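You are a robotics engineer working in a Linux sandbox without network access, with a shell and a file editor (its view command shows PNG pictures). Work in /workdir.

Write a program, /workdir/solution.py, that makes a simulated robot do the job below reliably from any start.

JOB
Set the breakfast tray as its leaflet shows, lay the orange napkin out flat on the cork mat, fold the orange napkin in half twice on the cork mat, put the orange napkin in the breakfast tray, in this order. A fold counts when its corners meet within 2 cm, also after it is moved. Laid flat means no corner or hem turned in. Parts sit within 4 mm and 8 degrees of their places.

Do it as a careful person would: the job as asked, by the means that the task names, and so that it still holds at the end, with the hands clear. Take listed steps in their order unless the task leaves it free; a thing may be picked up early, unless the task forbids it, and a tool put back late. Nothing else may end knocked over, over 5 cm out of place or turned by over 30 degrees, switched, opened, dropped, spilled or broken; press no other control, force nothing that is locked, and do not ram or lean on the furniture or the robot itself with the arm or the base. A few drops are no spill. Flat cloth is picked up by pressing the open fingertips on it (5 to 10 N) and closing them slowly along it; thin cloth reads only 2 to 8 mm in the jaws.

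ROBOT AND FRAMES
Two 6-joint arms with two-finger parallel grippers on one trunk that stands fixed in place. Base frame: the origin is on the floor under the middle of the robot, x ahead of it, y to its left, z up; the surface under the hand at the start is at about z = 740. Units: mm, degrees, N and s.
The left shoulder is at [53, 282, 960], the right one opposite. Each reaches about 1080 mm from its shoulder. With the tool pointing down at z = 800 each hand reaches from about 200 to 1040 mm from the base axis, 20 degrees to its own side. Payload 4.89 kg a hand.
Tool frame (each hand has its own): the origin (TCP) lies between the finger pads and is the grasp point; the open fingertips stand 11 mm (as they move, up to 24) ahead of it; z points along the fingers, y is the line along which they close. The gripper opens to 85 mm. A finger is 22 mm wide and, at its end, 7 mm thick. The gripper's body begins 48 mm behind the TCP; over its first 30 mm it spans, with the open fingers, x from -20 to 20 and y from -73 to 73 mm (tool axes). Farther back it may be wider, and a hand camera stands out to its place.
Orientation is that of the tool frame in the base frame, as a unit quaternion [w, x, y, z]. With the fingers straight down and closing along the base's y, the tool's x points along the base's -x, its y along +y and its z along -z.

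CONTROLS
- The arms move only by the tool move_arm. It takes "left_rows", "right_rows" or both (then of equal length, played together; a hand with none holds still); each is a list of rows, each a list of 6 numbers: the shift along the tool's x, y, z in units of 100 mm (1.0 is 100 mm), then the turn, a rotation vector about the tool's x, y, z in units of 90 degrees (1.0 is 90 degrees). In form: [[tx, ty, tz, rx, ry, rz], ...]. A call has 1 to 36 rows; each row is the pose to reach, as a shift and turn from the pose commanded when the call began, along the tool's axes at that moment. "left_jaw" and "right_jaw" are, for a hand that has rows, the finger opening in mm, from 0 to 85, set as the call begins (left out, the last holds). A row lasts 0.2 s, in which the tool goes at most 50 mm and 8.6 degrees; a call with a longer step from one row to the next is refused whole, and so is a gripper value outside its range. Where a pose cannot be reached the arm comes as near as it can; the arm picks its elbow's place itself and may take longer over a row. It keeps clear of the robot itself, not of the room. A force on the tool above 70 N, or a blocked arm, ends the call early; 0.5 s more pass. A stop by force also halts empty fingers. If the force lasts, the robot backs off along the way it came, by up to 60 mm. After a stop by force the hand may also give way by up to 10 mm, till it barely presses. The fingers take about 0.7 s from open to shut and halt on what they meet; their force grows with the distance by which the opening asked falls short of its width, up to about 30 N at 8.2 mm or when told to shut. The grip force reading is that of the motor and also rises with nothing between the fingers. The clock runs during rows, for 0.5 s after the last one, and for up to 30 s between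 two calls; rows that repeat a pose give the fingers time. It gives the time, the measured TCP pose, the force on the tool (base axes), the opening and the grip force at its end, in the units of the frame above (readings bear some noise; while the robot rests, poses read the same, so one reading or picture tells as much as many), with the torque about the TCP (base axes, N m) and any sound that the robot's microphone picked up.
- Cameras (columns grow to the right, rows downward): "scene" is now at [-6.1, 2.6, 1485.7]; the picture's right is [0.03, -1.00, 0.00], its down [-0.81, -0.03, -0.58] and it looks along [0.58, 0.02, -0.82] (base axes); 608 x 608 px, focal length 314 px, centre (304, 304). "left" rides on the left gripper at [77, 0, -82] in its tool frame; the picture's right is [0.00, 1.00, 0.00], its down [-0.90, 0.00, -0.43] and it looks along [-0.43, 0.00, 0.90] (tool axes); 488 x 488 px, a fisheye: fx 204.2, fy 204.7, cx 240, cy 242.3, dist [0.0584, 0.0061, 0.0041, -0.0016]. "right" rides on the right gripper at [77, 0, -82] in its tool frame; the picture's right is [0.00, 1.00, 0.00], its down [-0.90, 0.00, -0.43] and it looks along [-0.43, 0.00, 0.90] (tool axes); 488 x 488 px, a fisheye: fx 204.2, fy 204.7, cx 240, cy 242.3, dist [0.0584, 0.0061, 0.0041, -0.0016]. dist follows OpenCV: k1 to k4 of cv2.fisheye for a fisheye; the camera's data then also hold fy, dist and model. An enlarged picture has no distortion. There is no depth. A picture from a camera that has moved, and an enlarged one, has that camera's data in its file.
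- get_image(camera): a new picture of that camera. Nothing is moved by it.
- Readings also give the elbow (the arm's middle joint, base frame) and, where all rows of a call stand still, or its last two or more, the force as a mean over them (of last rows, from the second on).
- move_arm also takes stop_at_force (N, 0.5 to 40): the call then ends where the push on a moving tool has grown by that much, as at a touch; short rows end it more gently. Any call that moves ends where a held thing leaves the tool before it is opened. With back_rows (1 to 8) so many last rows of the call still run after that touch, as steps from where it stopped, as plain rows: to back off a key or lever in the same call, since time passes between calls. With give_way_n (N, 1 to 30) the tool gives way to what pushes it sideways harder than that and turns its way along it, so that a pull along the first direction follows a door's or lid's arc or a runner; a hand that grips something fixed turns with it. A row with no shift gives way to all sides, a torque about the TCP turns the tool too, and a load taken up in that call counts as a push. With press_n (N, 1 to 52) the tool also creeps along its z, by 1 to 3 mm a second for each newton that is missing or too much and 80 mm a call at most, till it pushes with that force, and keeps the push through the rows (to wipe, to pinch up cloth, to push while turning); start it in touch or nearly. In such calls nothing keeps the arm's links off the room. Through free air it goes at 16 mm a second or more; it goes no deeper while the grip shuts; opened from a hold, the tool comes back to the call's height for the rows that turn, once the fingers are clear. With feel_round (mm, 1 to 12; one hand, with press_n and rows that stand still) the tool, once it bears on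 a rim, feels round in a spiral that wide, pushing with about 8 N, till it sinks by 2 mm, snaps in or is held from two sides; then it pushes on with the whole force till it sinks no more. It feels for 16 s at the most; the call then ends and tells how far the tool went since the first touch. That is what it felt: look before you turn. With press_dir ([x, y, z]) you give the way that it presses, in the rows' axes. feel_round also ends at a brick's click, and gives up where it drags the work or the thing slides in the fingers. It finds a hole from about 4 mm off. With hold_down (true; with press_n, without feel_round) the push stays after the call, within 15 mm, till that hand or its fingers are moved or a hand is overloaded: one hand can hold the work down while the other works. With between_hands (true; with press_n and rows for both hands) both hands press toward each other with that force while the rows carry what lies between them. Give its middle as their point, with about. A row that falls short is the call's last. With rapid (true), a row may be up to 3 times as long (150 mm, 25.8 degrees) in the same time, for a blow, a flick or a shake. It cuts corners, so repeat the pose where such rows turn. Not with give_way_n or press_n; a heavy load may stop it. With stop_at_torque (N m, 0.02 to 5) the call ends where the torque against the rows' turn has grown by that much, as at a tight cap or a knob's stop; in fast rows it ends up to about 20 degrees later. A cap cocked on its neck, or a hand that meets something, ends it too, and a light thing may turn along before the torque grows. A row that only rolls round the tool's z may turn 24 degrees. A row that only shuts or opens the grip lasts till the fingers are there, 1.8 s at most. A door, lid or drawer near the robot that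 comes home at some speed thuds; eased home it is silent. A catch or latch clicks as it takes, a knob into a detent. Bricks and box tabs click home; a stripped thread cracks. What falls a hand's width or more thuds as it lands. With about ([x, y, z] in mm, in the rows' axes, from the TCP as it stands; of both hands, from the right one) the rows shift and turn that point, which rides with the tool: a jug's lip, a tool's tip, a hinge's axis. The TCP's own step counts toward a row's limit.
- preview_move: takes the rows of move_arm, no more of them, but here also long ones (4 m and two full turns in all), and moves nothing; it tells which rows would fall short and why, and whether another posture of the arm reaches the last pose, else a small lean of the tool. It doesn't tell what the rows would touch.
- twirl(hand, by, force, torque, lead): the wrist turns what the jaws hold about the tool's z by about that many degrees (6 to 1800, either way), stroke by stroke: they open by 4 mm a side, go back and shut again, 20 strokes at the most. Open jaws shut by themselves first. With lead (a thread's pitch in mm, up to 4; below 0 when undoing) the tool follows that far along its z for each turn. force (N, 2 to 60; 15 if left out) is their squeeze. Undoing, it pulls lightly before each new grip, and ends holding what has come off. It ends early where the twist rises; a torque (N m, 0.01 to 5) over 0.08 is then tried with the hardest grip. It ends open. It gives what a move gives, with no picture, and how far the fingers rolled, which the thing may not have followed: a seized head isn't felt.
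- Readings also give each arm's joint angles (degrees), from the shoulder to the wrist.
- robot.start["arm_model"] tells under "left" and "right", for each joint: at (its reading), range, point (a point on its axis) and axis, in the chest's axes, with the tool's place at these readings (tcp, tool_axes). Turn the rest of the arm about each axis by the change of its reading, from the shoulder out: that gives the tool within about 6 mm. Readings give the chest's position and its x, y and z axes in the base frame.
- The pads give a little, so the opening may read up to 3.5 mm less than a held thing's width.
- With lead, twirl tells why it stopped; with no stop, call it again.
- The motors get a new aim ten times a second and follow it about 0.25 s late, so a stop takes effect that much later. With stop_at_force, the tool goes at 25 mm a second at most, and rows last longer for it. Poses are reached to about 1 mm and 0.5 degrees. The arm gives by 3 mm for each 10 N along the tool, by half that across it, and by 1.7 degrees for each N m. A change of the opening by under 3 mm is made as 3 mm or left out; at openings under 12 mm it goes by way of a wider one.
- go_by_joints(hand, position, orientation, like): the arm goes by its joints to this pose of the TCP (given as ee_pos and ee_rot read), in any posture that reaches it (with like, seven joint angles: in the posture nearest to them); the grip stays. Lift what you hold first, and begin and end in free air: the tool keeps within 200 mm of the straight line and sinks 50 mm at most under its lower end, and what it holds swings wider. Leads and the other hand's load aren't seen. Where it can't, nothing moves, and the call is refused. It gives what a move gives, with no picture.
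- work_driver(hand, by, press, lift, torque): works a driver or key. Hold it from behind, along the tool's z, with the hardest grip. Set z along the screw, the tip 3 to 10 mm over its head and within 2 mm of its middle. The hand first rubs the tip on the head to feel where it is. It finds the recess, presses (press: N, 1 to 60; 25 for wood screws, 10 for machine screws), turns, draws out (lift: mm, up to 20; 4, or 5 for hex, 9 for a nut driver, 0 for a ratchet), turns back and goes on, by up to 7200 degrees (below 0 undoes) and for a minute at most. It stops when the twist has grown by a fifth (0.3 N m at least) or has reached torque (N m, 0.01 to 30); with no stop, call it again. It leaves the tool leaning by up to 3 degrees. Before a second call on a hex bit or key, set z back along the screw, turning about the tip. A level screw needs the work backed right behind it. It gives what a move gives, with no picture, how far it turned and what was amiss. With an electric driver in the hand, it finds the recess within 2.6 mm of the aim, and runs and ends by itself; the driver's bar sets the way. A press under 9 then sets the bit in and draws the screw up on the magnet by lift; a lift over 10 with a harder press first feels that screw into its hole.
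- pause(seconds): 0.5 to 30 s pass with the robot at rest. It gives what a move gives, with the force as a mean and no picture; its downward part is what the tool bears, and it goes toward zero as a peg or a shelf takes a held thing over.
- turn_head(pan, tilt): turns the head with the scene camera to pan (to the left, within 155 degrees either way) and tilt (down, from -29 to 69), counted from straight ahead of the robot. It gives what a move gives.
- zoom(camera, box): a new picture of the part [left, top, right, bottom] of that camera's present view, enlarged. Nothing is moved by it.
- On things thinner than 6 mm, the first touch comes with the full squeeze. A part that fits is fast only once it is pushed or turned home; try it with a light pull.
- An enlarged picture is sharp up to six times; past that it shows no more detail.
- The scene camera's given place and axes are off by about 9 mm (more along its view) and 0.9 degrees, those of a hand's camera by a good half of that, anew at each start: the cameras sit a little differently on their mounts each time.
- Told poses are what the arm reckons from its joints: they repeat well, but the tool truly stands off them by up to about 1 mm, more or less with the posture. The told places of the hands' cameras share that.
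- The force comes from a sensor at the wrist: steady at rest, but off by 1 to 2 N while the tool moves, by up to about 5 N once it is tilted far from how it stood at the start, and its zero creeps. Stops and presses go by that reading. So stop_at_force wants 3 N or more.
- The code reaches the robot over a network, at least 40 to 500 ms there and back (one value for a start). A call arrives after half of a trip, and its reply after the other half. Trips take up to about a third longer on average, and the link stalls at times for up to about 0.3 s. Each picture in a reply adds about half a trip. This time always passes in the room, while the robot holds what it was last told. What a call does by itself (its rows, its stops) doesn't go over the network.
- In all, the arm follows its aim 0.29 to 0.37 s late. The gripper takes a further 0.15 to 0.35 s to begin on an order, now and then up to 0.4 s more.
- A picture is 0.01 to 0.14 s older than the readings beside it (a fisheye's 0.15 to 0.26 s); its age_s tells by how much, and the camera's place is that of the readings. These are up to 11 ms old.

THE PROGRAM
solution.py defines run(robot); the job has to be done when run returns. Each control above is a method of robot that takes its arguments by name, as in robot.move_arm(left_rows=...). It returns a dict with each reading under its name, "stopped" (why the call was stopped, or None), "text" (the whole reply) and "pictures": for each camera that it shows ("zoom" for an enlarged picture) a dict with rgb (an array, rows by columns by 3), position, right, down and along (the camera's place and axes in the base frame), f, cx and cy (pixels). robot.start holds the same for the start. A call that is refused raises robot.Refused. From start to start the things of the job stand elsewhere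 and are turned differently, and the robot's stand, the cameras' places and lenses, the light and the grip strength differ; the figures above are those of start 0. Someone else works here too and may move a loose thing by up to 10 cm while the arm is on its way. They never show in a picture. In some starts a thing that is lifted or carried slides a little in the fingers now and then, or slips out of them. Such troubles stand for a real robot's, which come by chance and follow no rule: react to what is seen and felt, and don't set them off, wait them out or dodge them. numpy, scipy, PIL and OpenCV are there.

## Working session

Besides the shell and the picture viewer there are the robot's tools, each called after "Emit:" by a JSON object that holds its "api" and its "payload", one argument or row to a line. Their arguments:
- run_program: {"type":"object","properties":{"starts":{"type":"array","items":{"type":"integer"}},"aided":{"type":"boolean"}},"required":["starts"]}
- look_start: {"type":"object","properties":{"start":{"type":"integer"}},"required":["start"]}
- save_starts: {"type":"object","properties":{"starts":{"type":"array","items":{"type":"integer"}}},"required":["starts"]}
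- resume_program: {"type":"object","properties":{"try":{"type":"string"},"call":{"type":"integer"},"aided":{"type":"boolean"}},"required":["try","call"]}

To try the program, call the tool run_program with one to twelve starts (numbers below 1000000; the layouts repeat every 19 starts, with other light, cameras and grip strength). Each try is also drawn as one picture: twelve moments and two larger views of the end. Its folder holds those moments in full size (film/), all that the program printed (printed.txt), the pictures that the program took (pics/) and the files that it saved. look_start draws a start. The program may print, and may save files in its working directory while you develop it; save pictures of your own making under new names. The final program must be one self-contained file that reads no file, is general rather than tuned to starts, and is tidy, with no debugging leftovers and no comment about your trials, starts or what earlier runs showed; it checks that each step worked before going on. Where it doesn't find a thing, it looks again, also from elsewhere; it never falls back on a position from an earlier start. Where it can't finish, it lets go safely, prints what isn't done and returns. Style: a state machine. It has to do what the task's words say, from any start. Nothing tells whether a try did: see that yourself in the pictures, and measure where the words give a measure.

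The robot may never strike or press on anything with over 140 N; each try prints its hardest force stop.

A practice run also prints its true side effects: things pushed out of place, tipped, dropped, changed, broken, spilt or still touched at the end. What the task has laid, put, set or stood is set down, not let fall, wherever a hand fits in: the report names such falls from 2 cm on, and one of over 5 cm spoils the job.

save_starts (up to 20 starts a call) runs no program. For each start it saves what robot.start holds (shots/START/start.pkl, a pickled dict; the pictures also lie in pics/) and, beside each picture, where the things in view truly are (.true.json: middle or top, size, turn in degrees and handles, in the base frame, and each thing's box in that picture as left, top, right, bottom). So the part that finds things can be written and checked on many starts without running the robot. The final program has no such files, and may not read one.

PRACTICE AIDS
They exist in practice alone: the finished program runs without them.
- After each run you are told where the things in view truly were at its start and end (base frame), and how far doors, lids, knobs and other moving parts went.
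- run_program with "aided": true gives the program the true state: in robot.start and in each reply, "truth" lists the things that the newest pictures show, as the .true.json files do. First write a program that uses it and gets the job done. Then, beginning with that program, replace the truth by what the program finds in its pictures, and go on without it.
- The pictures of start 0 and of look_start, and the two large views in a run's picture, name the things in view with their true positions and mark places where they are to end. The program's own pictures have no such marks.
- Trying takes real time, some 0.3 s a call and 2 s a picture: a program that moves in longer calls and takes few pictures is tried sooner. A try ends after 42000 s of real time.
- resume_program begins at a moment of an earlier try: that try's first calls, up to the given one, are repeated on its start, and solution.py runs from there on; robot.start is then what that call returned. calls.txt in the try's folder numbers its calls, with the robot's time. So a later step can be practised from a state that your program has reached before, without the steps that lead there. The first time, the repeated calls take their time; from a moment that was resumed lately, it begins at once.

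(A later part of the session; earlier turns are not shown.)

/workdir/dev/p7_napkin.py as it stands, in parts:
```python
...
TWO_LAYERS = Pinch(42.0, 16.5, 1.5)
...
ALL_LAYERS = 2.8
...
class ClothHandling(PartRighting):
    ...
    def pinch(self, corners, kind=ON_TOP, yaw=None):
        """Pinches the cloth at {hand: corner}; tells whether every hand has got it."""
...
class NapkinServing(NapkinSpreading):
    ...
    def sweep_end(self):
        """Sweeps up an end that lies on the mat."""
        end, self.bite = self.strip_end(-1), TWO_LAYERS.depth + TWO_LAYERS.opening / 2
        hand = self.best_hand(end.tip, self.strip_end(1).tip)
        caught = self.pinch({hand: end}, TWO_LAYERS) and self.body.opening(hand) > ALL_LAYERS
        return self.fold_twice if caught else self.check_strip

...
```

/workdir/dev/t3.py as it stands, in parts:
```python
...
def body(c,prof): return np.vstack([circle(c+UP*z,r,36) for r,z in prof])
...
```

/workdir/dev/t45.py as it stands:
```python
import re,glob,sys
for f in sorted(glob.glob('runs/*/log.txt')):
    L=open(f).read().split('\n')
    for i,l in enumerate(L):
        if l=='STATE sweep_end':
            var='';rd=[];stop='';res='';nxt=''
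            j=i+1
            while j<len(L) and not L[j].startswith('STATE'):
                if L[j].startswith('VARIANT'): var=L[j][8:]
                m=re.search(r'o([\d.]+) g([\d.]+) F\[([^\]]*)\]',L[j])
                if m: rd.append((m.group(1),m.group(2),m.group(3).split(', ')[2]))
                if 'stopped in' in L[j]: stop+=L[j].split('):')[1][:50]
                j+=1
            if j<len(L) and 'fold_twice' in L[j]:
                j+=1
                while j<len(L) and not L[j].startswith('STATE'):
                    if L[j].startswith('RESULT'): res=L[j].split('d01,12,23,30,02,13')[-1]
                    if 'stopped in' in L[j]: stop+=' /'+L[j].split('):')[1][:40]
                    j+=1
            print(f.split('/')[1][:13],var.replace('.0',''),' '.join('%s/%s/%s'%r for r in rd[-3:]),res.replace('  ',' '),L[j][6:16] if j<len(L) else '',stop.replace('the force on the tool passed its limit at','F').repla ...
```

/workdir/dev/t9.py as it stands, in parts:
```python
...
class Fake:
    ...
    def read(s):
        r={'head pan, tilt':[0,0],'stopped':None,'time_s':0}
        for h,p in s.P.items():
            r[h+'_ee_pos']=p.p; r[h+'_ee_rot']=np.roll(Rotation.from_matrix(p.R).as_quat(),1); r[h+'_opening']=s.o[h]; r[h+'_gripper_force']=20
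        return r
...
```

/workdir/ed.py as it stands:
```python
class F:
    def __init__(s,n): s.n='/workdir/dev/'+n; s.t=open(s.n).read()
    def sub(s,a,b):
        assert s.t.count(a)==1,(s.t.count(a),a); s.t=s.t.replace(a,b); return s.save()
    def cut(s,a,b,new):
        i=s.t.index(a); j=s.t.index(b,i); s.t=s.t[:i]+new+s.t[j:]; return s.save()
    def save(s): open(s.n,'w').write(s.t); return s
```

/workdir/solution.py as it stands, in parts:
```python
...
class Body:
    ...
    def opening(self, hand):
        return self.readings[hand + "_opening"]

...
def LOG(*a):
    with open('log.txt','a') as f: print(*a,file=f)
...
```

Emit:
{"api": "run_program", "payload": {
  "starts": [304,305,306,307,309,313,314,315,316,318,319,333],
  "aided": true
}}

```text
start 304: the program ran to its end; ended at 1029 s after 476 calls; force stops 0; side effects: none; picture: runs/079_start304/film.png
truly, at the start (base frame, mm): egg cup middle [620.0, -327.0, 763.0], turned -99.0 degrees; boiled egg middle [646.0, -480.0, 767.0], turned 27.0 degrees; salt pot middle [620.0, -168.0, 768.0], turned 9.0 degrees; pepper pot middle [616.0, -104.0, 768.0], turned 99.0 degrees; little jam jar middle [578.0, -243.0, 762.0], turned 9.0 degrees; orange napkin middle [728.0, 420.0, 760.0], its own corners [[690.0, 433.0, 743.0], [741.0, 335.0, 743.0], [768.0, 535.0, 752.0], [696.0, 510.0, 740.0]], 22% lying open; cork mat top [763.0, 125.0, 743.0], turned -90.0 degrees; breakfast tray top [788.0, -220.0, 746.0], turned -90.0 degrees; egg ring middle [606.0, -402.0, 746.0], turned -90.0 degrees; breakfast tray middle [788.0, -260.0, 752.0], turned -90.0 degrees
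truly, at the end (base frame, mm): egg cup middle [868.0, -380.0, 769.0], turned -106.0 degrees; boiled egg middle [868.0, -380.0, 797.0], turned 26.0 degrees; salt pot middle [757.0, -379.0, 774.0], turned 8.0 degrees; pepper pot middle [703.0, -380.0, 774.0], turned 101.0 degrees; little jam jar middle [810.0, -379.0, 768.0], turned 11.0 degrees; orange napkin middle [761.0, -234.0, 749.0], its own corners [[694.0, -163.0, 748.0], [695.0, -167.0, 747.0], [695.0, -161.0, 752.0], [706.0, -172.0, 754.0]], 26% lying open; cork mat top [763.0, 125.0, 743.0], turned -90.0 degrees; breakfast tray top [788.0, -220.0, 746.0], turned -90.0 degrees; rack post middle [643.0, 870.0, 872.0], turned -90.0 degrees; egg ring middle [606.0, -402.0, 746.0], turned -90.0 degrees
steps 4

start 305: the program ran to its end; ended at 596 s after 351 calls; force stops 0; side effects: none; picture: runs/079_start305/film.png
truly, at the start (base frame, mm): egg cup middle [499.0, -271.0, 763.0], turned -81.0 degrees; boiled egg middle [517.0, -383.0, 771.0], turned -94.0 degrees; salt pot middle [513.0, -181.0, 768.0], turned -163.0 degrees; pepper pot middle [530.0, -61.0, 768.0], turned -5.0 degrees; little jam jar middle [514.0, -457.0, 762.0], turned 66.0 degrees; orange napkin middle [657.0, 454.0, 758.0], its own corners [[615.0, 467.0, 745.0], [640.0, 379.0, 741.0], [657.0, 536.0, 756.0], [644.0, 545.0, 741.0]], 20% lying open; cork mat top [663.0, 175.0, 743.0], turned -90.0 degrees; breakfast tray top [688.0, -170.0, 746.0], turned -90.0 degrees; egg ring middle [517.0, -383.0, 746.0], turned -94.0 degrees; breakfast tray middle [688.0, -210.0, 752.0], turned -90.0 degrees
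truly, at the end (base frame, mm): egg cup middle [768.0, -330.0, 769.0], turned -80.0 degrees; boiled egg middle [768.0, -330.0, 797.0], turned -93.0 degrees; salt pot middle [656.0, -331.0, 774.0], turned -165.0 degrees; pepper pot middle [603.0, -330.0, 774.0], turned -9.0 degrees; little jam jar middle [710.0, -330.0, 768.0], turned 65.0 degrees; orange napkin middle [681.0, -163.0, 749.0], its own corners [[636.0, -75.0, 747.0], [636.0, -79.0, 747.0], [637.0, -74.0, 752.0], [635.0, -72.0, 748.0]], 26% lying open; cork mat top [663.0, 175.0, 743.0], turned -90.0 degrees; breakfast tray top [688.0, -170.0, 746.0], turned -90.0 degrees; egg ring middle [517.0, -384.0, 746.0], turned -94.0 degrees; brownie middle [588.0, -762.0, 762.0], turned -87.0 degrees; rack post middle [613.0, 920.0, 872.0], turned -90.0 degrees
steps 4

start 306: the program ran to its end; ended at 1037 s after 468 calls; force stops 0; side effects: none; picture: runs/079_start306/film.png
truly, at the start (base frame, mm): egg cup middle [447.0, -326.0, 763.0], turned 118.0 degrees; boiled egg middle [447.0, -642.0, 767.0], turned 97.0 degrees; salt pot middle [469.0, -488.0, 768.0], turned 155.0 degrees; pepper pot middle [407.0, -242.0, 768.0], turned 135.0 degrees; little jam jar middle [456.0, -409.0, 762.0], turned 104.0 degrees; orange napkin middle [592.0, 258.0, 761.0], its own corners [[566.0, 282.0, 741.0], [604.0, 178.0, 743.0], [542.0, 284.0, 741.0], [581.0, 364.0, 741.0]], 19% lying open; cork mat top [613.0, -25.0, 743.0], turned -90.0 degrees; breakfast tray top [638.0, -370.0, 746.0], turned -90.0 degrees; egg ring middle [456.0, -552.0, 746.0], turned -90.0 degrees; breakfast tray middle [638.0, -410.0, 752.0], turned -90.0 degrees
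truly, at the end (base frame, mm): egg cup middle [717.0, -530.0, 769.0], turned 116.0 degrees; boiled egg middle [717.0, -530.0, 797.0], turned 97.0 degrees; salt pot middle [605.0, -529.0, 774.0], turned 155.0 degrees; pepper pot middle [552.0, -528.0, 774.0], turned 134.0 degrees; little jam jar middle [658.0, -530.0, 768.0], turned 103.0 degrees; orange napkin middle [612.0, -383.0, 749.0], its own corners [[549.0, -313.0, 747.0], [544.0, -310.0, 747.0], [543.0, -312.0, 748.0], [546.0, -313.0, 747.0]], 26% lying open; cork mat top [613.0, -25.0, 743.0], turned -90.0 degrees; breakfast tray top [637.0, -370.0, 746.0], turned -90.0 degrees; rack post middle [493.0, 720.0, 872.0], turned -90.0 degrees; rack post middle [563.0, 720.0, 872.0], turned -90.0 degrees; rack post middle [633.0, 720.0, 872.0], turned -90.0 degrees; egg ring middle [456.0, -552.0, 746.0], turned -90.0 degrees; rack post middle [703.0, 720.0, 872.0], turned -90.0 degrees
steps 4

start 307: the program ran to its end; ended at 662 s after 341 calls; force stops 0; side effects: none; picture: runs/079_start307/film.png
truly, at the start (base frame, mm): egg cup middle [571.0, -322.0, 763.0], turned 68.0 degrees; boiled egg middle [648.0, -474.0, 771.0], turned -109.0 degrees; salt pot middle [564.0, -122.0, 768.0], turned -96.0 degrees; pepper pot middle [552.0, -204.0, 768.0], turned -65.0 degrees; little jam jar middle [555.0, -532.0, 762.0], turned -89.0 degrees; orange napkin middle [789.0, 430.0, 760.0], its own corners [[772.0, 451.0, 741.0], [757.0, 347.0, 742.0], [908.0, 485.0, 741.0], [836.0, 514.0, 741.0]], 26% lying open; cork mat top [713.0, 125.0, 743.0], turned -90.0 degrees; breakfast tray top [738.0, -220.0, 746.0], turned -90.0 degrees; egg ring middle [648.0, -474.0, 746.0],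 turned -109.0 degrees; breakfast tray middle [738.0, -260.0, 752.0], turned -90.0 degrees
truly, at the end (base frame, mm): egg cup middle [819.0, -378.0, 769.0], turned 57.0 degrees; boiled egg middle [818.0, -378.0, 797.0], turned -108.0 degrees; salt pot middle [707.0, -379.0, 774.0], turned -96.0 degrees; pepper pot middle [653.0, -379.0, 774.0], turned -65.0 degrees; little jam jar middle [760.0, -379.0, 768.0], turned -89.0 degrees; orange napkin middle [732.0, -217.0, 750.0], its own corners [[689.0, -129.0, 749.0], [684.0, -129.0, 750.0], [687.0, -135.0, 759.0], [689.0, -131.0, 747.0]], 26% lying open; cork mat top [713.0, 125.0, 743.0], turned -90.0 degrees; breakfast tray top [738.0, -220.0, 746.0], turned -90.0 degrees; rack post middle [593.0, 870.0, 872.0], turned -90.0 degrees; egg ring middle [648.0, -474.0, 746.0], turned -109.0 degrees; rack post middle [663.0, 870.0, 872.0], turned -90.0 degrees
steps 4

start 309: the program ran to its end; ended at 1488 s after 618 calls; force stops 0; side effects: none; picture: runs/079_start309/film.png
truly, at the start (base frame, mm): egg cup middle [664.0, -596.0, 763.0], turned -92.0 degrees; boiled egg middle [548.0, -504.0, 771.0], turned -95.0 degrees; salt pot middle [573.0, -223.0, 768.0], turned 11.0 degrees; pepper pot middle [561.0, -445.0, 768.0], turned 94.0 degrees; little jam jar middle [560.0, -346.0, 762.0], turned -82.0 degrees; orange napkin middle [692.0, 333.0, 762.0], its own corners [[673.0, 370.0, 742.0], [653.0, 260.0, 742.0], [642.0, 349.0, 786.0], [725.0, 424.0, 741.0]], 18% lying open; cork mat top [713.0, 25.0, 743.0], turned -90.0 degrees; breakfast tray top [738.0, -320.0, 746.0], turned -90.0 degrees; egg ring middle [548.0, -504.0, 746.0], turned -95.0 degrees; breakfast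 tray middle [738.0, -360.0, 752.0], turned -90.0 degrees
truly, at the end (base frame, mm): egg cup middle [816.0, -481.0, 769.0], turned -93.0 degrees; boiled egg middle [816.0, -481.0, 797.0], turned -125.0 degrees; salt pot middle [704.0, -479.0, 774.0], turned 11.0 degrees; pepper pot middle [651.0, -478.0, 774.0], turned 95.0 degrees; little jam jar middle [758.0, -480.0, 768.0], turned -82.0 degrees; orange napkin middle [711.0, -336.0, 749.0], its own corners [[644.0, -264.0, 747.0], [641.0, -267.0, 747.0], [644.0, -266.0, 752.0], [645.0, -268.0, 746.0]], 26% lying open; cork mat top [713.0, 25.0, 743.0], turned -90.0 degrees; breakfast tray top [736.0, -320.0, 746.0], turned -90.0 degrees; rack post middle [593.0, 770.0, 872.0], turned -90.0 degrees; rack post middle [663.0, 770.0, 872.0], turned -90.0 degrees; egg ring middle [548.0, -504.0, 746.0], turned -95.0 degrees; rack post middle [733.0, 770.0, 872.0], turned -90.0 degrees
steps 4

start 313: the program ran to its end; ended at 815 s after 391 calls; force stops 0; side effects: none; picture: runs/079_start313/film.png
truly, at the start (base frame, mm): egg cup middle [645.0, -373.0, 763.0], turned -8.0 degrees; boiled egg middle [673.0, -515.0, 767.0], turned -106.0 degrees; salt pot middle [653.0, -188.0, 768.0], turned 72.0 degrees; pepper pot middle [759.0, -527.0, 768.0], turned 44.0 degrees; little jam jar middle [667.0, -300.0, 762.0], turned 73.0 degrees; orange napkin middle [785.0, 366.0, 763.0], its own corners [[781.0, 395.0, 741.0], [769.0, 280.0, 742.0], [754.0, 336.0, 786.0], [818.0, 465.0, 741.0]], 19% lying open; cork mat top [813.0, 75.0, 743.0], turned -90.0 degrees; breakfast tray top [838.0, -270.0, 746.0], turned -90.0 degrees; egg ring middle [656.0, -452.0, 746.0], turned -90.0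 degrees; breakfast tray middle [838.0, -310.0, 752.0], turned -90.0 degrees
truly, at the end (base frame, mm): egg cup middle [917.0, -430.0, 769.0], turned -5.0 degrees; boiled egg middle [917.0, -430.0, 797.0], turned -105.0 degrees; salt pot middle [805.0, -429.0, 774.0], turned 78.0 degrees; pepper pot middle [753.0, -430.0, 774.0], turned 39.0 degrees; little jam jar middle [859.0, -429.0, 768.0], turned 73.0 degrees; orange napkin middle [834.0, -261.0, 750.0], its own corners [[788.0, -177.0, 750.0], [792.0, -171.0, 749.0], [790.0, -169.0, 747.0], [794.0, -187.0, 751.0]], 26% lying open; cork mat top [813.0, 75.0, 743.0], turned -90.0 degrees; breakfast tray top [837.0, -270.0, 746.0], turned -90.0 degrees; rack post middle [693.0, 820.0, 872.0], turned -90.0 degrees
steps 4

start 314: the program ran to its end; ended at 1692 s after 690 calls; force stops 0; side effects: none; picture: runs/079_start314/film.png
truly, at the start (base frame, mm): egg cup middle [304.0, -320.0, 763.0], turned -86.0 degrees; boiled egg middle [357.0, -513.0, 767.0], turned -100.0 degrees; salt pot middle [276.0, -90.0, 768.0], turned -67.0 degrees; pepper pot middle [273.0, -212.0, 768.0], turned 132.0 degrees; little jam jar middle [332.0, -235.0, 762.0], turned -95.0 degrees; orange napkin middle [418.0, 458.0, 762.0], its own corners [[398.0, 476.0, 741.0], [432.0, 374.0, 743.0], [368.0, 499.0, 754.0], [418.0, 560.0, 741.0]], 17% lying open; cork mat top [463.0, 125.0, 743.0], turned -90.0 degrees; breakfast tray top [488.0, -220.0, 746.0], turned -90.0 degrees; breakfast tray leaflet middle [796.0, -88.0, 873.0], turned -82.0 degrees; breakfast tray middle [488.0, -260.0, 752.0], turned -90.0 degrees
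truly, at the end (base frame, mm): egg cup middle [569.0, -380.0, 769.0], turned -85.0 degrees; boiled egg middle [569.0, -380.0, 798.0], turned -100.0 degrees; salt pot middle [456.0, -379.0, 774.0], turned -67.0 degrees; pepper pot middle [403.0, -379.0, 774.0], turned 133.0 degrees; little jam jar middle [510.0, -379.0, 768.0], turned -95.0 degrees; orange napkin middle [443.0, 267.0, 753.0], its own corners [[400.0, 223.0, 763.0], [450.0, 415.0, 741.0], [452.0, 263.0, 745.0], [522.0, 120.0, 744.0]], 41% lying open; cork mat top [463.0, 125.0, 743.0], turned -90.0 degrees; breakfast tray top [487.0, -220.0, 746.0], turned -90.0 degrees; lemon square middle [488.0, -812.0, 762.0], turned -92.0 degrees; rack post middle [553.0, 870.0, 872.0], turned -90.0 degrees; brownie middle [388.0, -812.0, 762.0], turned -87.0 degrees; cooling board middle [438.0, -855.0, 745.0], turned -90.0 degrees
steps 1

start 315: the program ran to its end; ended at 857 s after 555 calls; force stops 0; side effects: none; picture: runs/079_start315/film.png
truly, at the start (base frame, mm): egg cup middle [749.0, -420.0, 763.0], turned -77.0 degrees; boiled egg middle [675.0, -278.0, 767.0], turned -47.0 degrees; salt pot middle [633.0, -57.0, 768.0], turned -101.0 degrees; pepper pot middle [627.0, -119.0, 768.0], turned -100.0 degrees; little jam jar middle [645.0, -186.0, 762.0], turned -13.0 degrees; orange napkin middle [843.0, 474.0, 759.0], its own corners [[812.0, 479.0, 743.0], [851.0, 384.0, 742.0], [792.0, 528.0, 764.0], [805.0, 546.0, 741.0]], 20% lying open; cork mat top [813.0, 175.0, 743.0], turned -90.0 degrees; breakfast tray top [838.0, -170.0, 746.0], turned -90.0 degrees; egg ring middle [656.0, -352.0, 746.0], turned -90.0 degrees; breakfast tray middle [838.0, -210.0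, 752.0], turned -90.0 degrees
truly, at the end (base frame, mm): egg cup middle [918.0, -330.0, 769.0], turned -27.0 degrees; boiled egg middle [918.0, -330.0, 797.0], turned -47.0 degrees; salt pot middle [805.0, -329.0, 774.0], turned -124.0 degrees; pepper pot middle [752.0, -329.0, 774.0], turned -99.0 degrees; little jam jar middle [860.0, -329.0, 768.0], turned -3.0 degrees; orange napkin middle [828.0, -179.0, 749.0], its own corners [[781.0, -102.0, 747.0], [779.0, -95.0, 747.0], [775.0, -91.0, 748.0], [775.0, -94.0, 749.0]], 26% lying open; cork mat top [813.0, 175.0, 743.0], turned -90.0 degrees; breakfast tray top [837.0, -170.0, 746.0], turned -90.0 degrees
steps 4

start 316: the program ran to its end; ended at 762 s after 351 calls; force stops 0; side effects: none; picture: runs/079_start316/film.png
truly, at the start (base frame, mm): egg cup middle [635.0, -317.0, 763.0], turned -136.0 degrees; boiled egg middle [649.0, -491.0, 767.0], turned 72.0 degrees; salt pot middle [673.0, -117.0, 768.0], turned -19.0 degrees; pepper pot middle [612.0, -147.0, 768.0], turned 69.0 degrees; little jam jar middle [676.0, -193.0, 762.0], turned -30.0 degrees; orange napkin middle [791.0, 414.0, 759.0], its own corners [[752.0, 440.0, 741.0], [763.0, 333.0, 743.0], [877.0, 357.0, 750.0], [798.0, 519.0, 741.0]], 27% lying open; cork mat top [813.0, 125.0, 743.0], turned -90.0 degrees; breakfast tray top [838.0, -220.0, 746.0], turned -90.0 degrees; egg ring middle [656.0, -402.0, 746.0], turned -90.0 degrees; breakfast tray middle [838.0, -260.0, 752.0], turned -90.0 degrees
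truly, at the end (base frame, mm): egg cup middle [917.0, -380.0, 769.0], turned -136.0 degrees; boiled egg middle [916.0, -380.0, 797.0], turned 72.0 degrees; salt pot middle [805.0, -378.0, 774.0], turned -19.0 degrees; pepper pot middle [752.0, -379.0, 774.0], turned 69.0 degrees; little jam jar middle [860.0, -380.0, 768.0], turned -31.0 degrees; orange napkin middle [812.0, -236.0, 749.0], its own corners [[747.0, -163.0, 747.0], [745.0, -160.0, 748.0], [744.0, -162.0, 749.0], [747.0, -166.0, 747.0]], 26% lying open; cork mat top [813.0, 125.0, 743.0], turned -90.0 degrees; breakfast tray top [837.0, -220.0, 746.0], turned -90.0 degrees
steps 4

start 318: the program ran to its end; ended at 618 s after 319 calls; force stops 0; side effects: none; picture: runs/079_start318/film.png
truly, at the start (base frame, mm): egg cup middle [248.0, -669.0, 763.0], turned -108.0 degrees; boiled egg middle [295.0, -572.0, 767.0], turned 139.0 degrees; salt pot middle [380.0, -494.0, 768.0], turned -135.0 degrees; pepper pot middle [352.0, -542.0, 768.0], turned -121.0 degrees; little jam jar middle [320.0, -634.0, 762.0], turned -144.0 degrees; orange napkin middle [854.0, -250.0, 763.0], its own corners [[865.0, -211.0, 741.0], [785.0, -297.0, 743.0], [850.0, -216.0, 767.0], [958.0, -195.0, 741.0]], 20% lying open; cork mat top [663.0, -486.0, 743.0], turned -135.0 degrees; egg ring middle [180.0, -748.0, 746.0], turned -135.0 degrees; breakfast tray middle [409.0, -776.0, 752.0], turned -135.0 degrees; lemon square middle [18.0, -1167.0, 762.0], turned -137.0 degrees; brownie middle [-52.0, -1096.0, 762.0], turned -132.0 degrees; breakfast tray leaflet middle [596.0, -1009.0, 873.0], turned -132.0 degrees; cooling board middle [-47.0, -1162.0, 745.0], turned -135.0 degrees
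truly, at the end (base frame, mm): egg cup middle [381.0, -917.0, 769.0], turned -109.0 degrees; boiled egg middle [381.0, -917.0, 797.0], turned 119.0 degrees; salt pot middle [301.0, -838.0, 774.0], turned -105.0 degrees; pepper pot middle [265.0, -802.0, 774.0], turned -122.0 degrees; little jam jar middle [340.0, -876.0, 768.0], turned -144.0 degrees; orange napkin middle [427.0, -752.0, 750.0], its own corners [[451.0, -653.0, 747.0], [449.0, -660.0, 761.0], [450.0, -659.0, 747.0], [450.0, -658.0, 747.0]], 26% lying open; cork mat top [663.0, -486.0, 743.0], turned -135.0 degrees; breakfast tray top [436.0, -748.0, 746.0], turned -135.0 degrees; egg ring middle [180.0, -748.0, 746.0], turned -135.0 degrees; breakfast tray middle [408.0, -776.0, 752.0], turned -135.0 degrees
steps 4

start 319: the program ran to its end; ended at 1203 s after 587 calls; force stops 0; side effects: none; picture: runs/079_start319/film.png
truly, at the start (base frame, mm): egg cup middle [500.0, -469.0, 763.0], turned -94.0 degrees; boiled egg middle [536.0, -650.0, 767.0], turned -106.0 degrees; salt pot middle [523.0, -261.0, 768.0], turned -31.0 degrees; pepper pot middle [501.0, -324.0, 768.0], turned 58.0 degrees; little jam jar middle [512.0, -405.0, 762.0], turned -91.0 degrees; orange napkin middle [691.0, 272.0, 760.0], its own corners [[650.0, 294.0, 742.0], [703.0, 197.0, 743.0], [687.0, 369.0, 761.0], [646.0, 352.0, 741.0]], 19% lying open; cork mat top [663.0, -25.0, 743.0], turned -90.0 degrees; breakfast tray top [688.0, -370.0, 746.0], turned -90.0 degrees; egg ring middle [506.0, -552.0, 746.0], turned -90.0 degrees; breakfast tray middle [688.0, -410.0, 752.0], turned -90.0 degrees
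truly, at the end (base frame, mm): egg cup middle [768.0, -529.0, 769.0], turned -134.0 degrees; boiled egg middle [768.0, -530.0, 797.0], turned -105.0 degrees; salt pot middle [656.0, -530.0, 774.0], turned -32.0 degrees; pepper pot middle [603.0, -530.0, 774.0], turned 57.0 degrees; little jam jar middle [711.0, -530.0, 768.0], turned -92.0 degrees; orange napkin middle [671.0, -378.0, 749.0], its own corners [[620.0, -295.0, 749.0], [614.0, -297.0, 749.0], [620.0, -296.0, 747.0], [620.0, -297.0, 747.0]], 26% lying open; cork mat top [663.0, -25.0, 743.0], turned -90.0 degrees; breakfast tray top [688.0, -370.0, 746.0], turned -90.0 degrees; rack post middle [543.0, 720.0, 872.0], turned -90.0 degrees; rack post middle [613.0, 720.0, 872.0], turned -90.0 degrees; rack post middle [683.0, 720.0, 872.0], turned -90.0 degrees; egg ring middle [506.0, -552.0, 746.0], turned -90.0 degrees; rack post middle [753.0, 720.0, 872.0], turned -90.0 degrees
steps 4

start 333: the program ran to its end; ended at 817 s after 358 calls; force stops 2, the hardest at 95 N; side effects: none; picture: runs/079_start333/film.png
truly, at the start (base frame, mm): egg cup middle [304.0, -320.0, 763.0], turned -86.0 degrees; boiled egg middle [357.0, -513.0, 767.0], turned -100.0 degrees; salt pot middle [276.0, -90.0, 768.0], turned -67.0 degrees; pepper pot middle [273.0, -212.0, 768.0], turned 132.0 degrees; little jam jar middle [332.0, -235.0, 762.0], turned -95.0 degrees; orange napkin middle [419.0, 458.0, 762.0], its own corners [[398.0, 476.0, 741.0], [432.0, 374.0, 743.0], [368.0, 499.0, 754.0], [419.0, 560.0, 741.0]], 17% lying open; cork mat top [463.0, 125.0, 743.0], turned -90.0 degrees; breakfast tray top [488.0, -220.0, 746.0], turned -90.0 degrees; breakfast tray middle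 [488.0, -260.0, 752.0], turned -90.0 degrees; breakfast tray leaflet middle [796.0, -89.0, 873.0], turned -82.0 degrees; egg ring middle [306.0, -402.0, 746.0], turned -90.0 degrees
truly, at the end (base frame, mm): egg cup middle [569.0, -380.0, 769.0], turned -133.0 degrees; boiled egg middle [569.0, -379.0, 797.0], turned -100.0 degrees; salt pot middle [457.0, -378.0, 774.0], turned -67.0 degrees; pepper pot middle [406.0, -379.0, 774.0], turned 125.0 degrees; little jam jar middle [511.0, -380.0, 768.0], turned -101.0 degrees; orange napkin middle [472.0, -234.0, 750.0], its own corners [[427.0, -146.0, 757.0], [433.0, -149.0, 747.0], [431.0, -146.0, 748.0], [428.0, -144.0, 755.0]], 25% lying open; cork mat top [463.0, 125.0, 743.0], turned -90.0 degrees; breakfast tray top [488.0, -220.0, 746.0], turned -90.0 degrees; rack post middle [553.0, 870.0, 872.0], turned -90.0 degrees; lemon square middle [488.0, -812.0, 762.0], turned -92.0 degrees; brownie middle [388.0, -812.0, 762.0], turned -87.0 degrees; egg ring middle [306.0, -402.0, 746.0], turned -90.0 degrees
steps 4
```

```bash
cd /workdir && ./story 079 && python3 cu.py 079 && grep -H FANNING runs/079_*/log.txt | sed 's/runs.079_start//; s/.log.txt:FANNING//' | tr '\n' ';'; python3 dev/t45.py | grep ^079
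```

```text
079_start304   [476 1028.7s r2131 (.22) s choose pick carry set_aside!S!S choose look_at_suspect P P P S choose pick carry!L set_aside start_over searchs choose pick carry seat!S!S check choose find INS heap(.23) draw(.35) draw(.5) X(.59) INS(.6) sides(.55) spread!S(.66) slide_back(.99) INS inspect_corners fold_once{1,11}(.49) check_strip{297} scoop_end(.51) fold_twice{14}(.26) press_top_corner{14} INS heap(.24) draw(.42) X(.42) X(.6) X(.54) X(.73) INS(.75) sides(.65) spread!S(.68) slide_back(.99) INS inspect_corners fold_once{7,13}(.49) check_strip{299}(.52) scoop_end(.51) fold_twice{18}(.26) press_top_corner{17}(.26) check_tray serve(.26) check_served{16}
079_start305   [351 595.5s r1131 (.2) s P choose pick carry seat!S check P choose tell_salt pick start_over searchs choose tell_salt pick carry set_aside!S!S choose look_at_suspect S choose pick carry!L set_aside start_over searchs P choose find INS heap(.23) draw(.35) X(.43) X(.68) INS(.7) sides(.64) spread!S(.69) slide_back(.98) INS inspect_corners fold_once{7,12}(.48) check_strip{294}(.51) scoop_end(.5) fold_twice{18}(.27) press_top_corner{18}(.27) check_tray serve(.26) check_served{7}
079_start306   [468 1036.7s r1816 (.19) s choose pick carry seat set_aside!S!S choose look_at_suspect P choose pick carry seat!S check P S choose pick start_over searchs P choose find INS heap(.2) draw(.25) draw(.22) draw(.33) draw(.35) X(.41) X(.75) INS(.78) sides(.74) spread!S(.66) slide_back(.97) INS inspect_corners(.97) INS inspect_corners(.97) INS(.97) inspect_corners fold_once{7,9}(.49) check_strip{297}(.51) scoop_end(.5) fold_twice{10}(.26) press_top_corner{10}(.26) check_tray serve(.26) check_served{6}
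079_start307   [341 661.6s r1302 (.26) s choose pick carry seat!S check P P S P choose find INS heap(.26) draw(.26) draw(.41) draw(.43) X(.58) INS(.58) sides(.55) spread!S(.6) slide_back(.97) INS inspect_corners(.97) INS inspect_corners fold_once{11,14}(.48) check_strip{292}(.5) scoop_end(.49) fold_twice{13}(.25) press_top_corner{12}(.25) check_tray serve(.26) check_served{13} serve(.26) check_served{13}
079_start309   [618 1487.8s r3516 (.18) s P P P S P choose find INS heap(.19) draw(.29) draw(.34) X(.55) INS(.57) sides(.53) spread!S(.44) regroup draw(.36) X(.25) X(.25) X(.24) X(.23) next_edge regroup(.23) draw(.3) draw(.41) X(.43) X(.61) X(.53) X(.59) next_edge regroup(.59) draw(.32) X(.44) X(.73) INS(.74) sides(.67) spread!S(.65) slide_back(.96) INS inspect_corners(.98) INS inspect_corners turn_round(.89) spread!S(.67) slide_back(.98) INS inspect_corners(.98) INS inspect_corners(.98) INS inspect_corners fold_once{11,16}(.49) check_strip{300}(.51) scoop_end(.5) fold_twice{12}(.26) press_top_corner{12}(.26) check_tray serve(.25) check_served{6}
079_start313   [391 814.8s r1629 (.19) s choose pick!S!S start_over searchs P P P choose tell_salt pick carry set_aside!S!S choose look_at_suspect choose tell_salt pick carry seat!S check P choose find INS heap(.19) draw(.27) draw(.35) X(.31) X(.3) next_edge!L(.3) X(.6) INS(.6) sides(.57) spread!S(.66) slide_back(.99) INS inspect_corners fold_once{5,16}(.49) check_strip{294}(.51) scoop_end(.51) fold_twice{13}(.26) press_top_corner{11}(.26) check_tray serve(.25) check_served{12} serve(.25) check_served{11} serve(.25) check_served{19}
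079_start314   [690 1691.7s r4249 (.17) s choose pick carry seat!S check P choose pick carry seat!S check choose tell_salt pick carry seat!S check choose pick carry seat!S check choose find INS heap(.17) draw(.17) draw(.21) draw(.36) draw(.3) draw(.48) X(.63) INS(.63) sides(.59) spread!S(.36) regroup(.36) draw(.39) X(.35) X(.3) X(.3) X(.49) INS(.5) sides(.49) spread!S(.65) slide_back(.96) INS turn_over(.86) X(.78) INS(.8) sides(.71) spread!S(.66) slide_back(.96) INS(.96) inspect_corners(.98) INS inspect_corners(.98) INS inspect_corners turn_over(.89) X(.75) INS(.76) sides(.66) spread!S(.67) slide_back(.98) INS inspect_corners(.99) INS inspect_corners fold_once{3,7}(.5) check_strip{297}(.53) sweep_end(.49) fold_twice{184}(.32) INS heap(.31) draw(.41) draw(.28) X(.35) next_edge regroup draw(.27) draw(.37) X(.23) X(.27) X(.5) X(.53) next_edge regroup draw
079_start315   [555 856.5s r1398 (.2) s P P choose pick carry set_aside!S!S choose look_at_suspect choose pick carry seat!S!S!S check choose tell_salt pick carry seat set_aside!S!S choose look_at_suspect choose tell_salt pick carry seat set_aside!S!S choose look_at_suspect choose tell_salt pick carry seat set_aside!S!S choose look_at_suspect choose tell_salt pick carry seat!S!S check P choose find INS heap(.18) draw(.17) draw(.4) X(.57) INS(.58) sides(.53) spread!S(.61) slide_back(.97) INS inspect_corners fold_once{10,10}(.49) check_strip{295}(.52) scoop_end(.51) fold_twice{16}(.27) press_top_corner{16}(.27) check_tray serve(.26) check_served{13}
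079_start316   [351 762.1s r1433 (.27) s P P choose pick carry seat!S!S check S P choose find INS heap(.25) draw(.33) draw(.58) X(.63) INS(.64) sides(.57) spread!S(.57) slide_back(.96) INS turn_over(.9) X(.77) INS(.79) sides(.72) spread!S(.65) slide_back(.0) INS inspect_corners fold_once{9,11}(.5) check_strip{299}(.53) scoop_end(.52) fold_twice{15}(.26) press_top_corner{15}(.26) check_tray serve(.26) check_served{6}
079_start318   [319 617.5s r1360 (.2) s choose pick carry seat!S check choose pick carry seat!S check P S P choose find INS heap(.17) draw(.28) draw(.36) X(.67) X(.44) X(.66) INS(.66) sides(.61) spread!S(.71) slide_back(.97) INS inspect_corners fold_once{2,18}(.49) check_strip{296}(.51) scoop_end(.51) fold_twice{20}(.26) press_top_corner{16}(.26) check_tray serve(.26) check_served{16}
079_start319   [587 1203.2s r2830 (.19) s choose pick carry seat!S!S check P P choose tell_salt pick carry seat!S check choose pick carry seat!S!S check choose find INS heap(.17) draw(.28) draw(.44) X(.6) INS(.61) sides(.57) spread!S(.59) slide_back(.93) INS inspect_corners(.96) INS(.96) turn_over(.9) X(.73) INS(.74) sides(.66) spread!S(.64) slide_back(.0) INS inspect_corners fold_once{5,15}(.5) check_strip{295}(.51) scoop_end(.5) fold_twice{18}(.27) INS heap(.26) draw(.34) X(.39) X(.35) X(.22) X(.34) next_edge regroup draw(.4) X(.45) X(.71) INS(.73) sides(.64) spread!S(.67) slide_back(.99) INS inspect_corners(.0) INS inspect_corners(.0) INS inspect_corners fold_once{6,11}(.49) check_strip{299}(.5) scoop_end(.49) fold_twice{13}(.27) press_top_corner{13}(.27) check_tray serve(.26) check_served{6}
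079_start333   [358 816.5s r1499 (.17) s choose pick choose pick carry seat!S!S check choose pick carry seat!S!S check choose pick carry seat!S!S check S choose pick carry seat!S!S!S!S check choose find INS heap(.18) draw(.26) draw(.38) X(.48) X(.75) INS(.75) sides!S!S(.65) spread!S(.67) slide_back(.98) INS inspect_corners(.98) INS inspect_corners fold_once{2,6}(.49) check_strip{298} sweep_end(.48) fold_twice{18}(.26) press_top_corner{16}(.26) check_tray serve(.26) check_served{12} serve(.25) check_served{12}
079 304 2: 0/0  1: 0/0  0: 4/0  3: 5/0  op0.99 v9 [6, 9, 5, 4] ---- >13 >13
        1: 4/0  0: 4/0  3: 7/0  2: 1/0  op0.99 v10 [10, 5, 7, 3] ---- >18 >17 >16
079 305 1: 5/0  0: 3/0  3: 2/0  2: 0/1  op0.98 v10 [11, 8, 5, 5] ---- >18 >18 >7
079 306 3: 0/0  0: 8/16 1: 4/3  2: 1/0  op0.97 v7 [3, 21, 7, 5] ----
        3: 1/0  0: 2/10 1: 4/3  2: 2/0  op0.97 v5 [3, 16, 7, 5] ----
        3: 1/0  0: 2/9  1: 4/3  2: 2/0  op0.97 v5 [3, 15, 7, 4] ---- >10 >10 >6
079 307 2: 1/6  3:12/10 0:12/8  1: 2/5  op0.97 v10 [9, 17, 13, 14] ----
        2: 4/6  3: 2/7  0:11/8  1: 2/3  op0.97 v6 [9, 12, 12, 13] ---- >13 >12 >13 >13
079 309 1:25/10 2: 1/0  3:22/8  0: 1/5  op0.96 v15 [22, 8, 21, 13] B-B-
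        1:18/10 2: 1/0  3:14/13 0: 1/5  op0.98 v12 [20, 4, 20, 12] B---
        2: 1/0  3:11/12 0: 0/6  1:18/10 op0.98 v10 [6, 20, 10, 17] ---B
        2: 1/0  3: 4/11 0: 0/6  1: 9/11 op0.98 v6 [6, 16, 10, 15] ----
        2: 1/0  3: 4/11 0: 0/6  1: 9/11 op0.98 v6 [5, 16, 10, 15] ---- >12 >12 >6
079 313 2: 1/2  1: 4/0  0: 0/0  3: 4/0  op0.99 v8 [10, 9, 6, 5] ---- >13 >11 >12 >11 >19
079 314 3:45/0  2: 1/0  1: 3/2  0: 1/0  op0.96 v26
        0: 5/10 1: 0/0  2: 1/8  3:21/14 op0.96 v11 [15, 3, 13, 33] ----
        0: 1/9  1: 0/0  2: 1/8  3:13/5  op0.98 v8 [13, 3, 12, 20] ---B
        0: 2/9  1: 0/0  2: 1/8  3:12/3  op0.98 v9 [12, 3, 13, 19] ---B
        3:16/7  2: 2/0  1: 1/1  0: 0/0  op0.98 v16 [21, 8, 4, 5] B---
        3: 5/5  2: 2/0  1: 1/1  0: 0/0  op0.99 v8 [13, 7, 4, 3] ---- >184
079 315 0: 7/8  1: 1/5  2: 5/1  3: 0/0  op0.97 v7 [13, 10, 5, 5] ---- >16 >16 >13
079 316 2: 0/0  1: 1/0  0: 9/0  3: 1/0  op0.96 v11
        3: 0/1  0: 4/5  1: 4/2  2: 1/0  op1.0 v5 [7, 9, 8, 3] ---- >15 >15 >6
079 318 2: 0/0  3: 8/0  0: 2/14 1:13/5  op0.97 v8 [11, 5, 9, 13] ---- >20 >17 >16
079 319 0:16/20 1:35/25 2:23/2  3: 0/8  op0.93 v22 [29, 44, 4, 12] -B--
        0:16/16 1: 0/17 2: 3/2  3: 9/8  op0.96 v7
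        3: 0/0  2: 0/0  1: 2/0  0: 5/0  op1.0 v9 [10, 11, 7, 5] ---- >18
        2: 0/7  1: 3/0  0: 0/0  3:27/20 op0.99 v13 [16, 15, 6, 24] ---B
        2: 0/6  1: 3/0  0: 0/0  3:10/15 op1.0 v10 [14, 14, 6, 19] ----
        2: 0/6  1: 3/0  0: 0/0  3:10/15 op1.0 v11 [15, 15, 5, 20] ---- >13 >13 >6
079 333 1: 3/11 2: 2/0  3: 7/0  0: 0/1  op0.98 v7 [20, 5, 7, 5] ----
        1: 3/10 2: 2/0  3: 7/0  0: 0/1  op0.98 v6 [17, 5, 6, 5] ---- >18 >16 >12 >12
304 15.8;304 8.5;304 8.9;305 11.2;305 4.4;306 3.8;306 2.7;307 9.3;307 8.0;309 10.8;309 6.3;313 14.5;313 10.5;315 4.5;315 3.9;316 5.6;316 3.3;318 12.8;318 8.7;319 1.6;319 1.7;333 5.0;333 4.5;079_start314  14.8/1.7/9.6 10.0/20.9/54.5 10.0/22.1/-0.1  [184.3  7.1  7.9 183.4 184.1 11. ] inspect_na 
079_start333  14.3/1.3/7.6 3.7/35.9/49.1 3.7/35.1/-0.1  [16.4 5. 15.2 2.2 14.5 17.7] press_top_ 
```

```bash
cd /workdir && cat > _e.py <<'E'
from ed import F
f=F('p7_napkin.py')
f.sub('''self.pinch({hand: end}, TWO_LAYERS) and self.body.opening(hand) > ALL_LAYERS''','''self.pinch({hand: end}, TWO_LAYERS) and ALL_LAYERS < self.body.opening(hand) < 7''')
E
python3 _e.py; rm _e.py; ./fin && python3 -c "import ast;ast.parse(open('solution.py').read())" && grep -c "LOG\|pickle\|open(" solution.py; wc -l solution.py; mkdir -p keep/dev080 && cp dev/p*.py solution.py keep/dev080/
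```

```text
0
2040 solution.py
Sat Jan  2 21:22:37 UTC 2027
```

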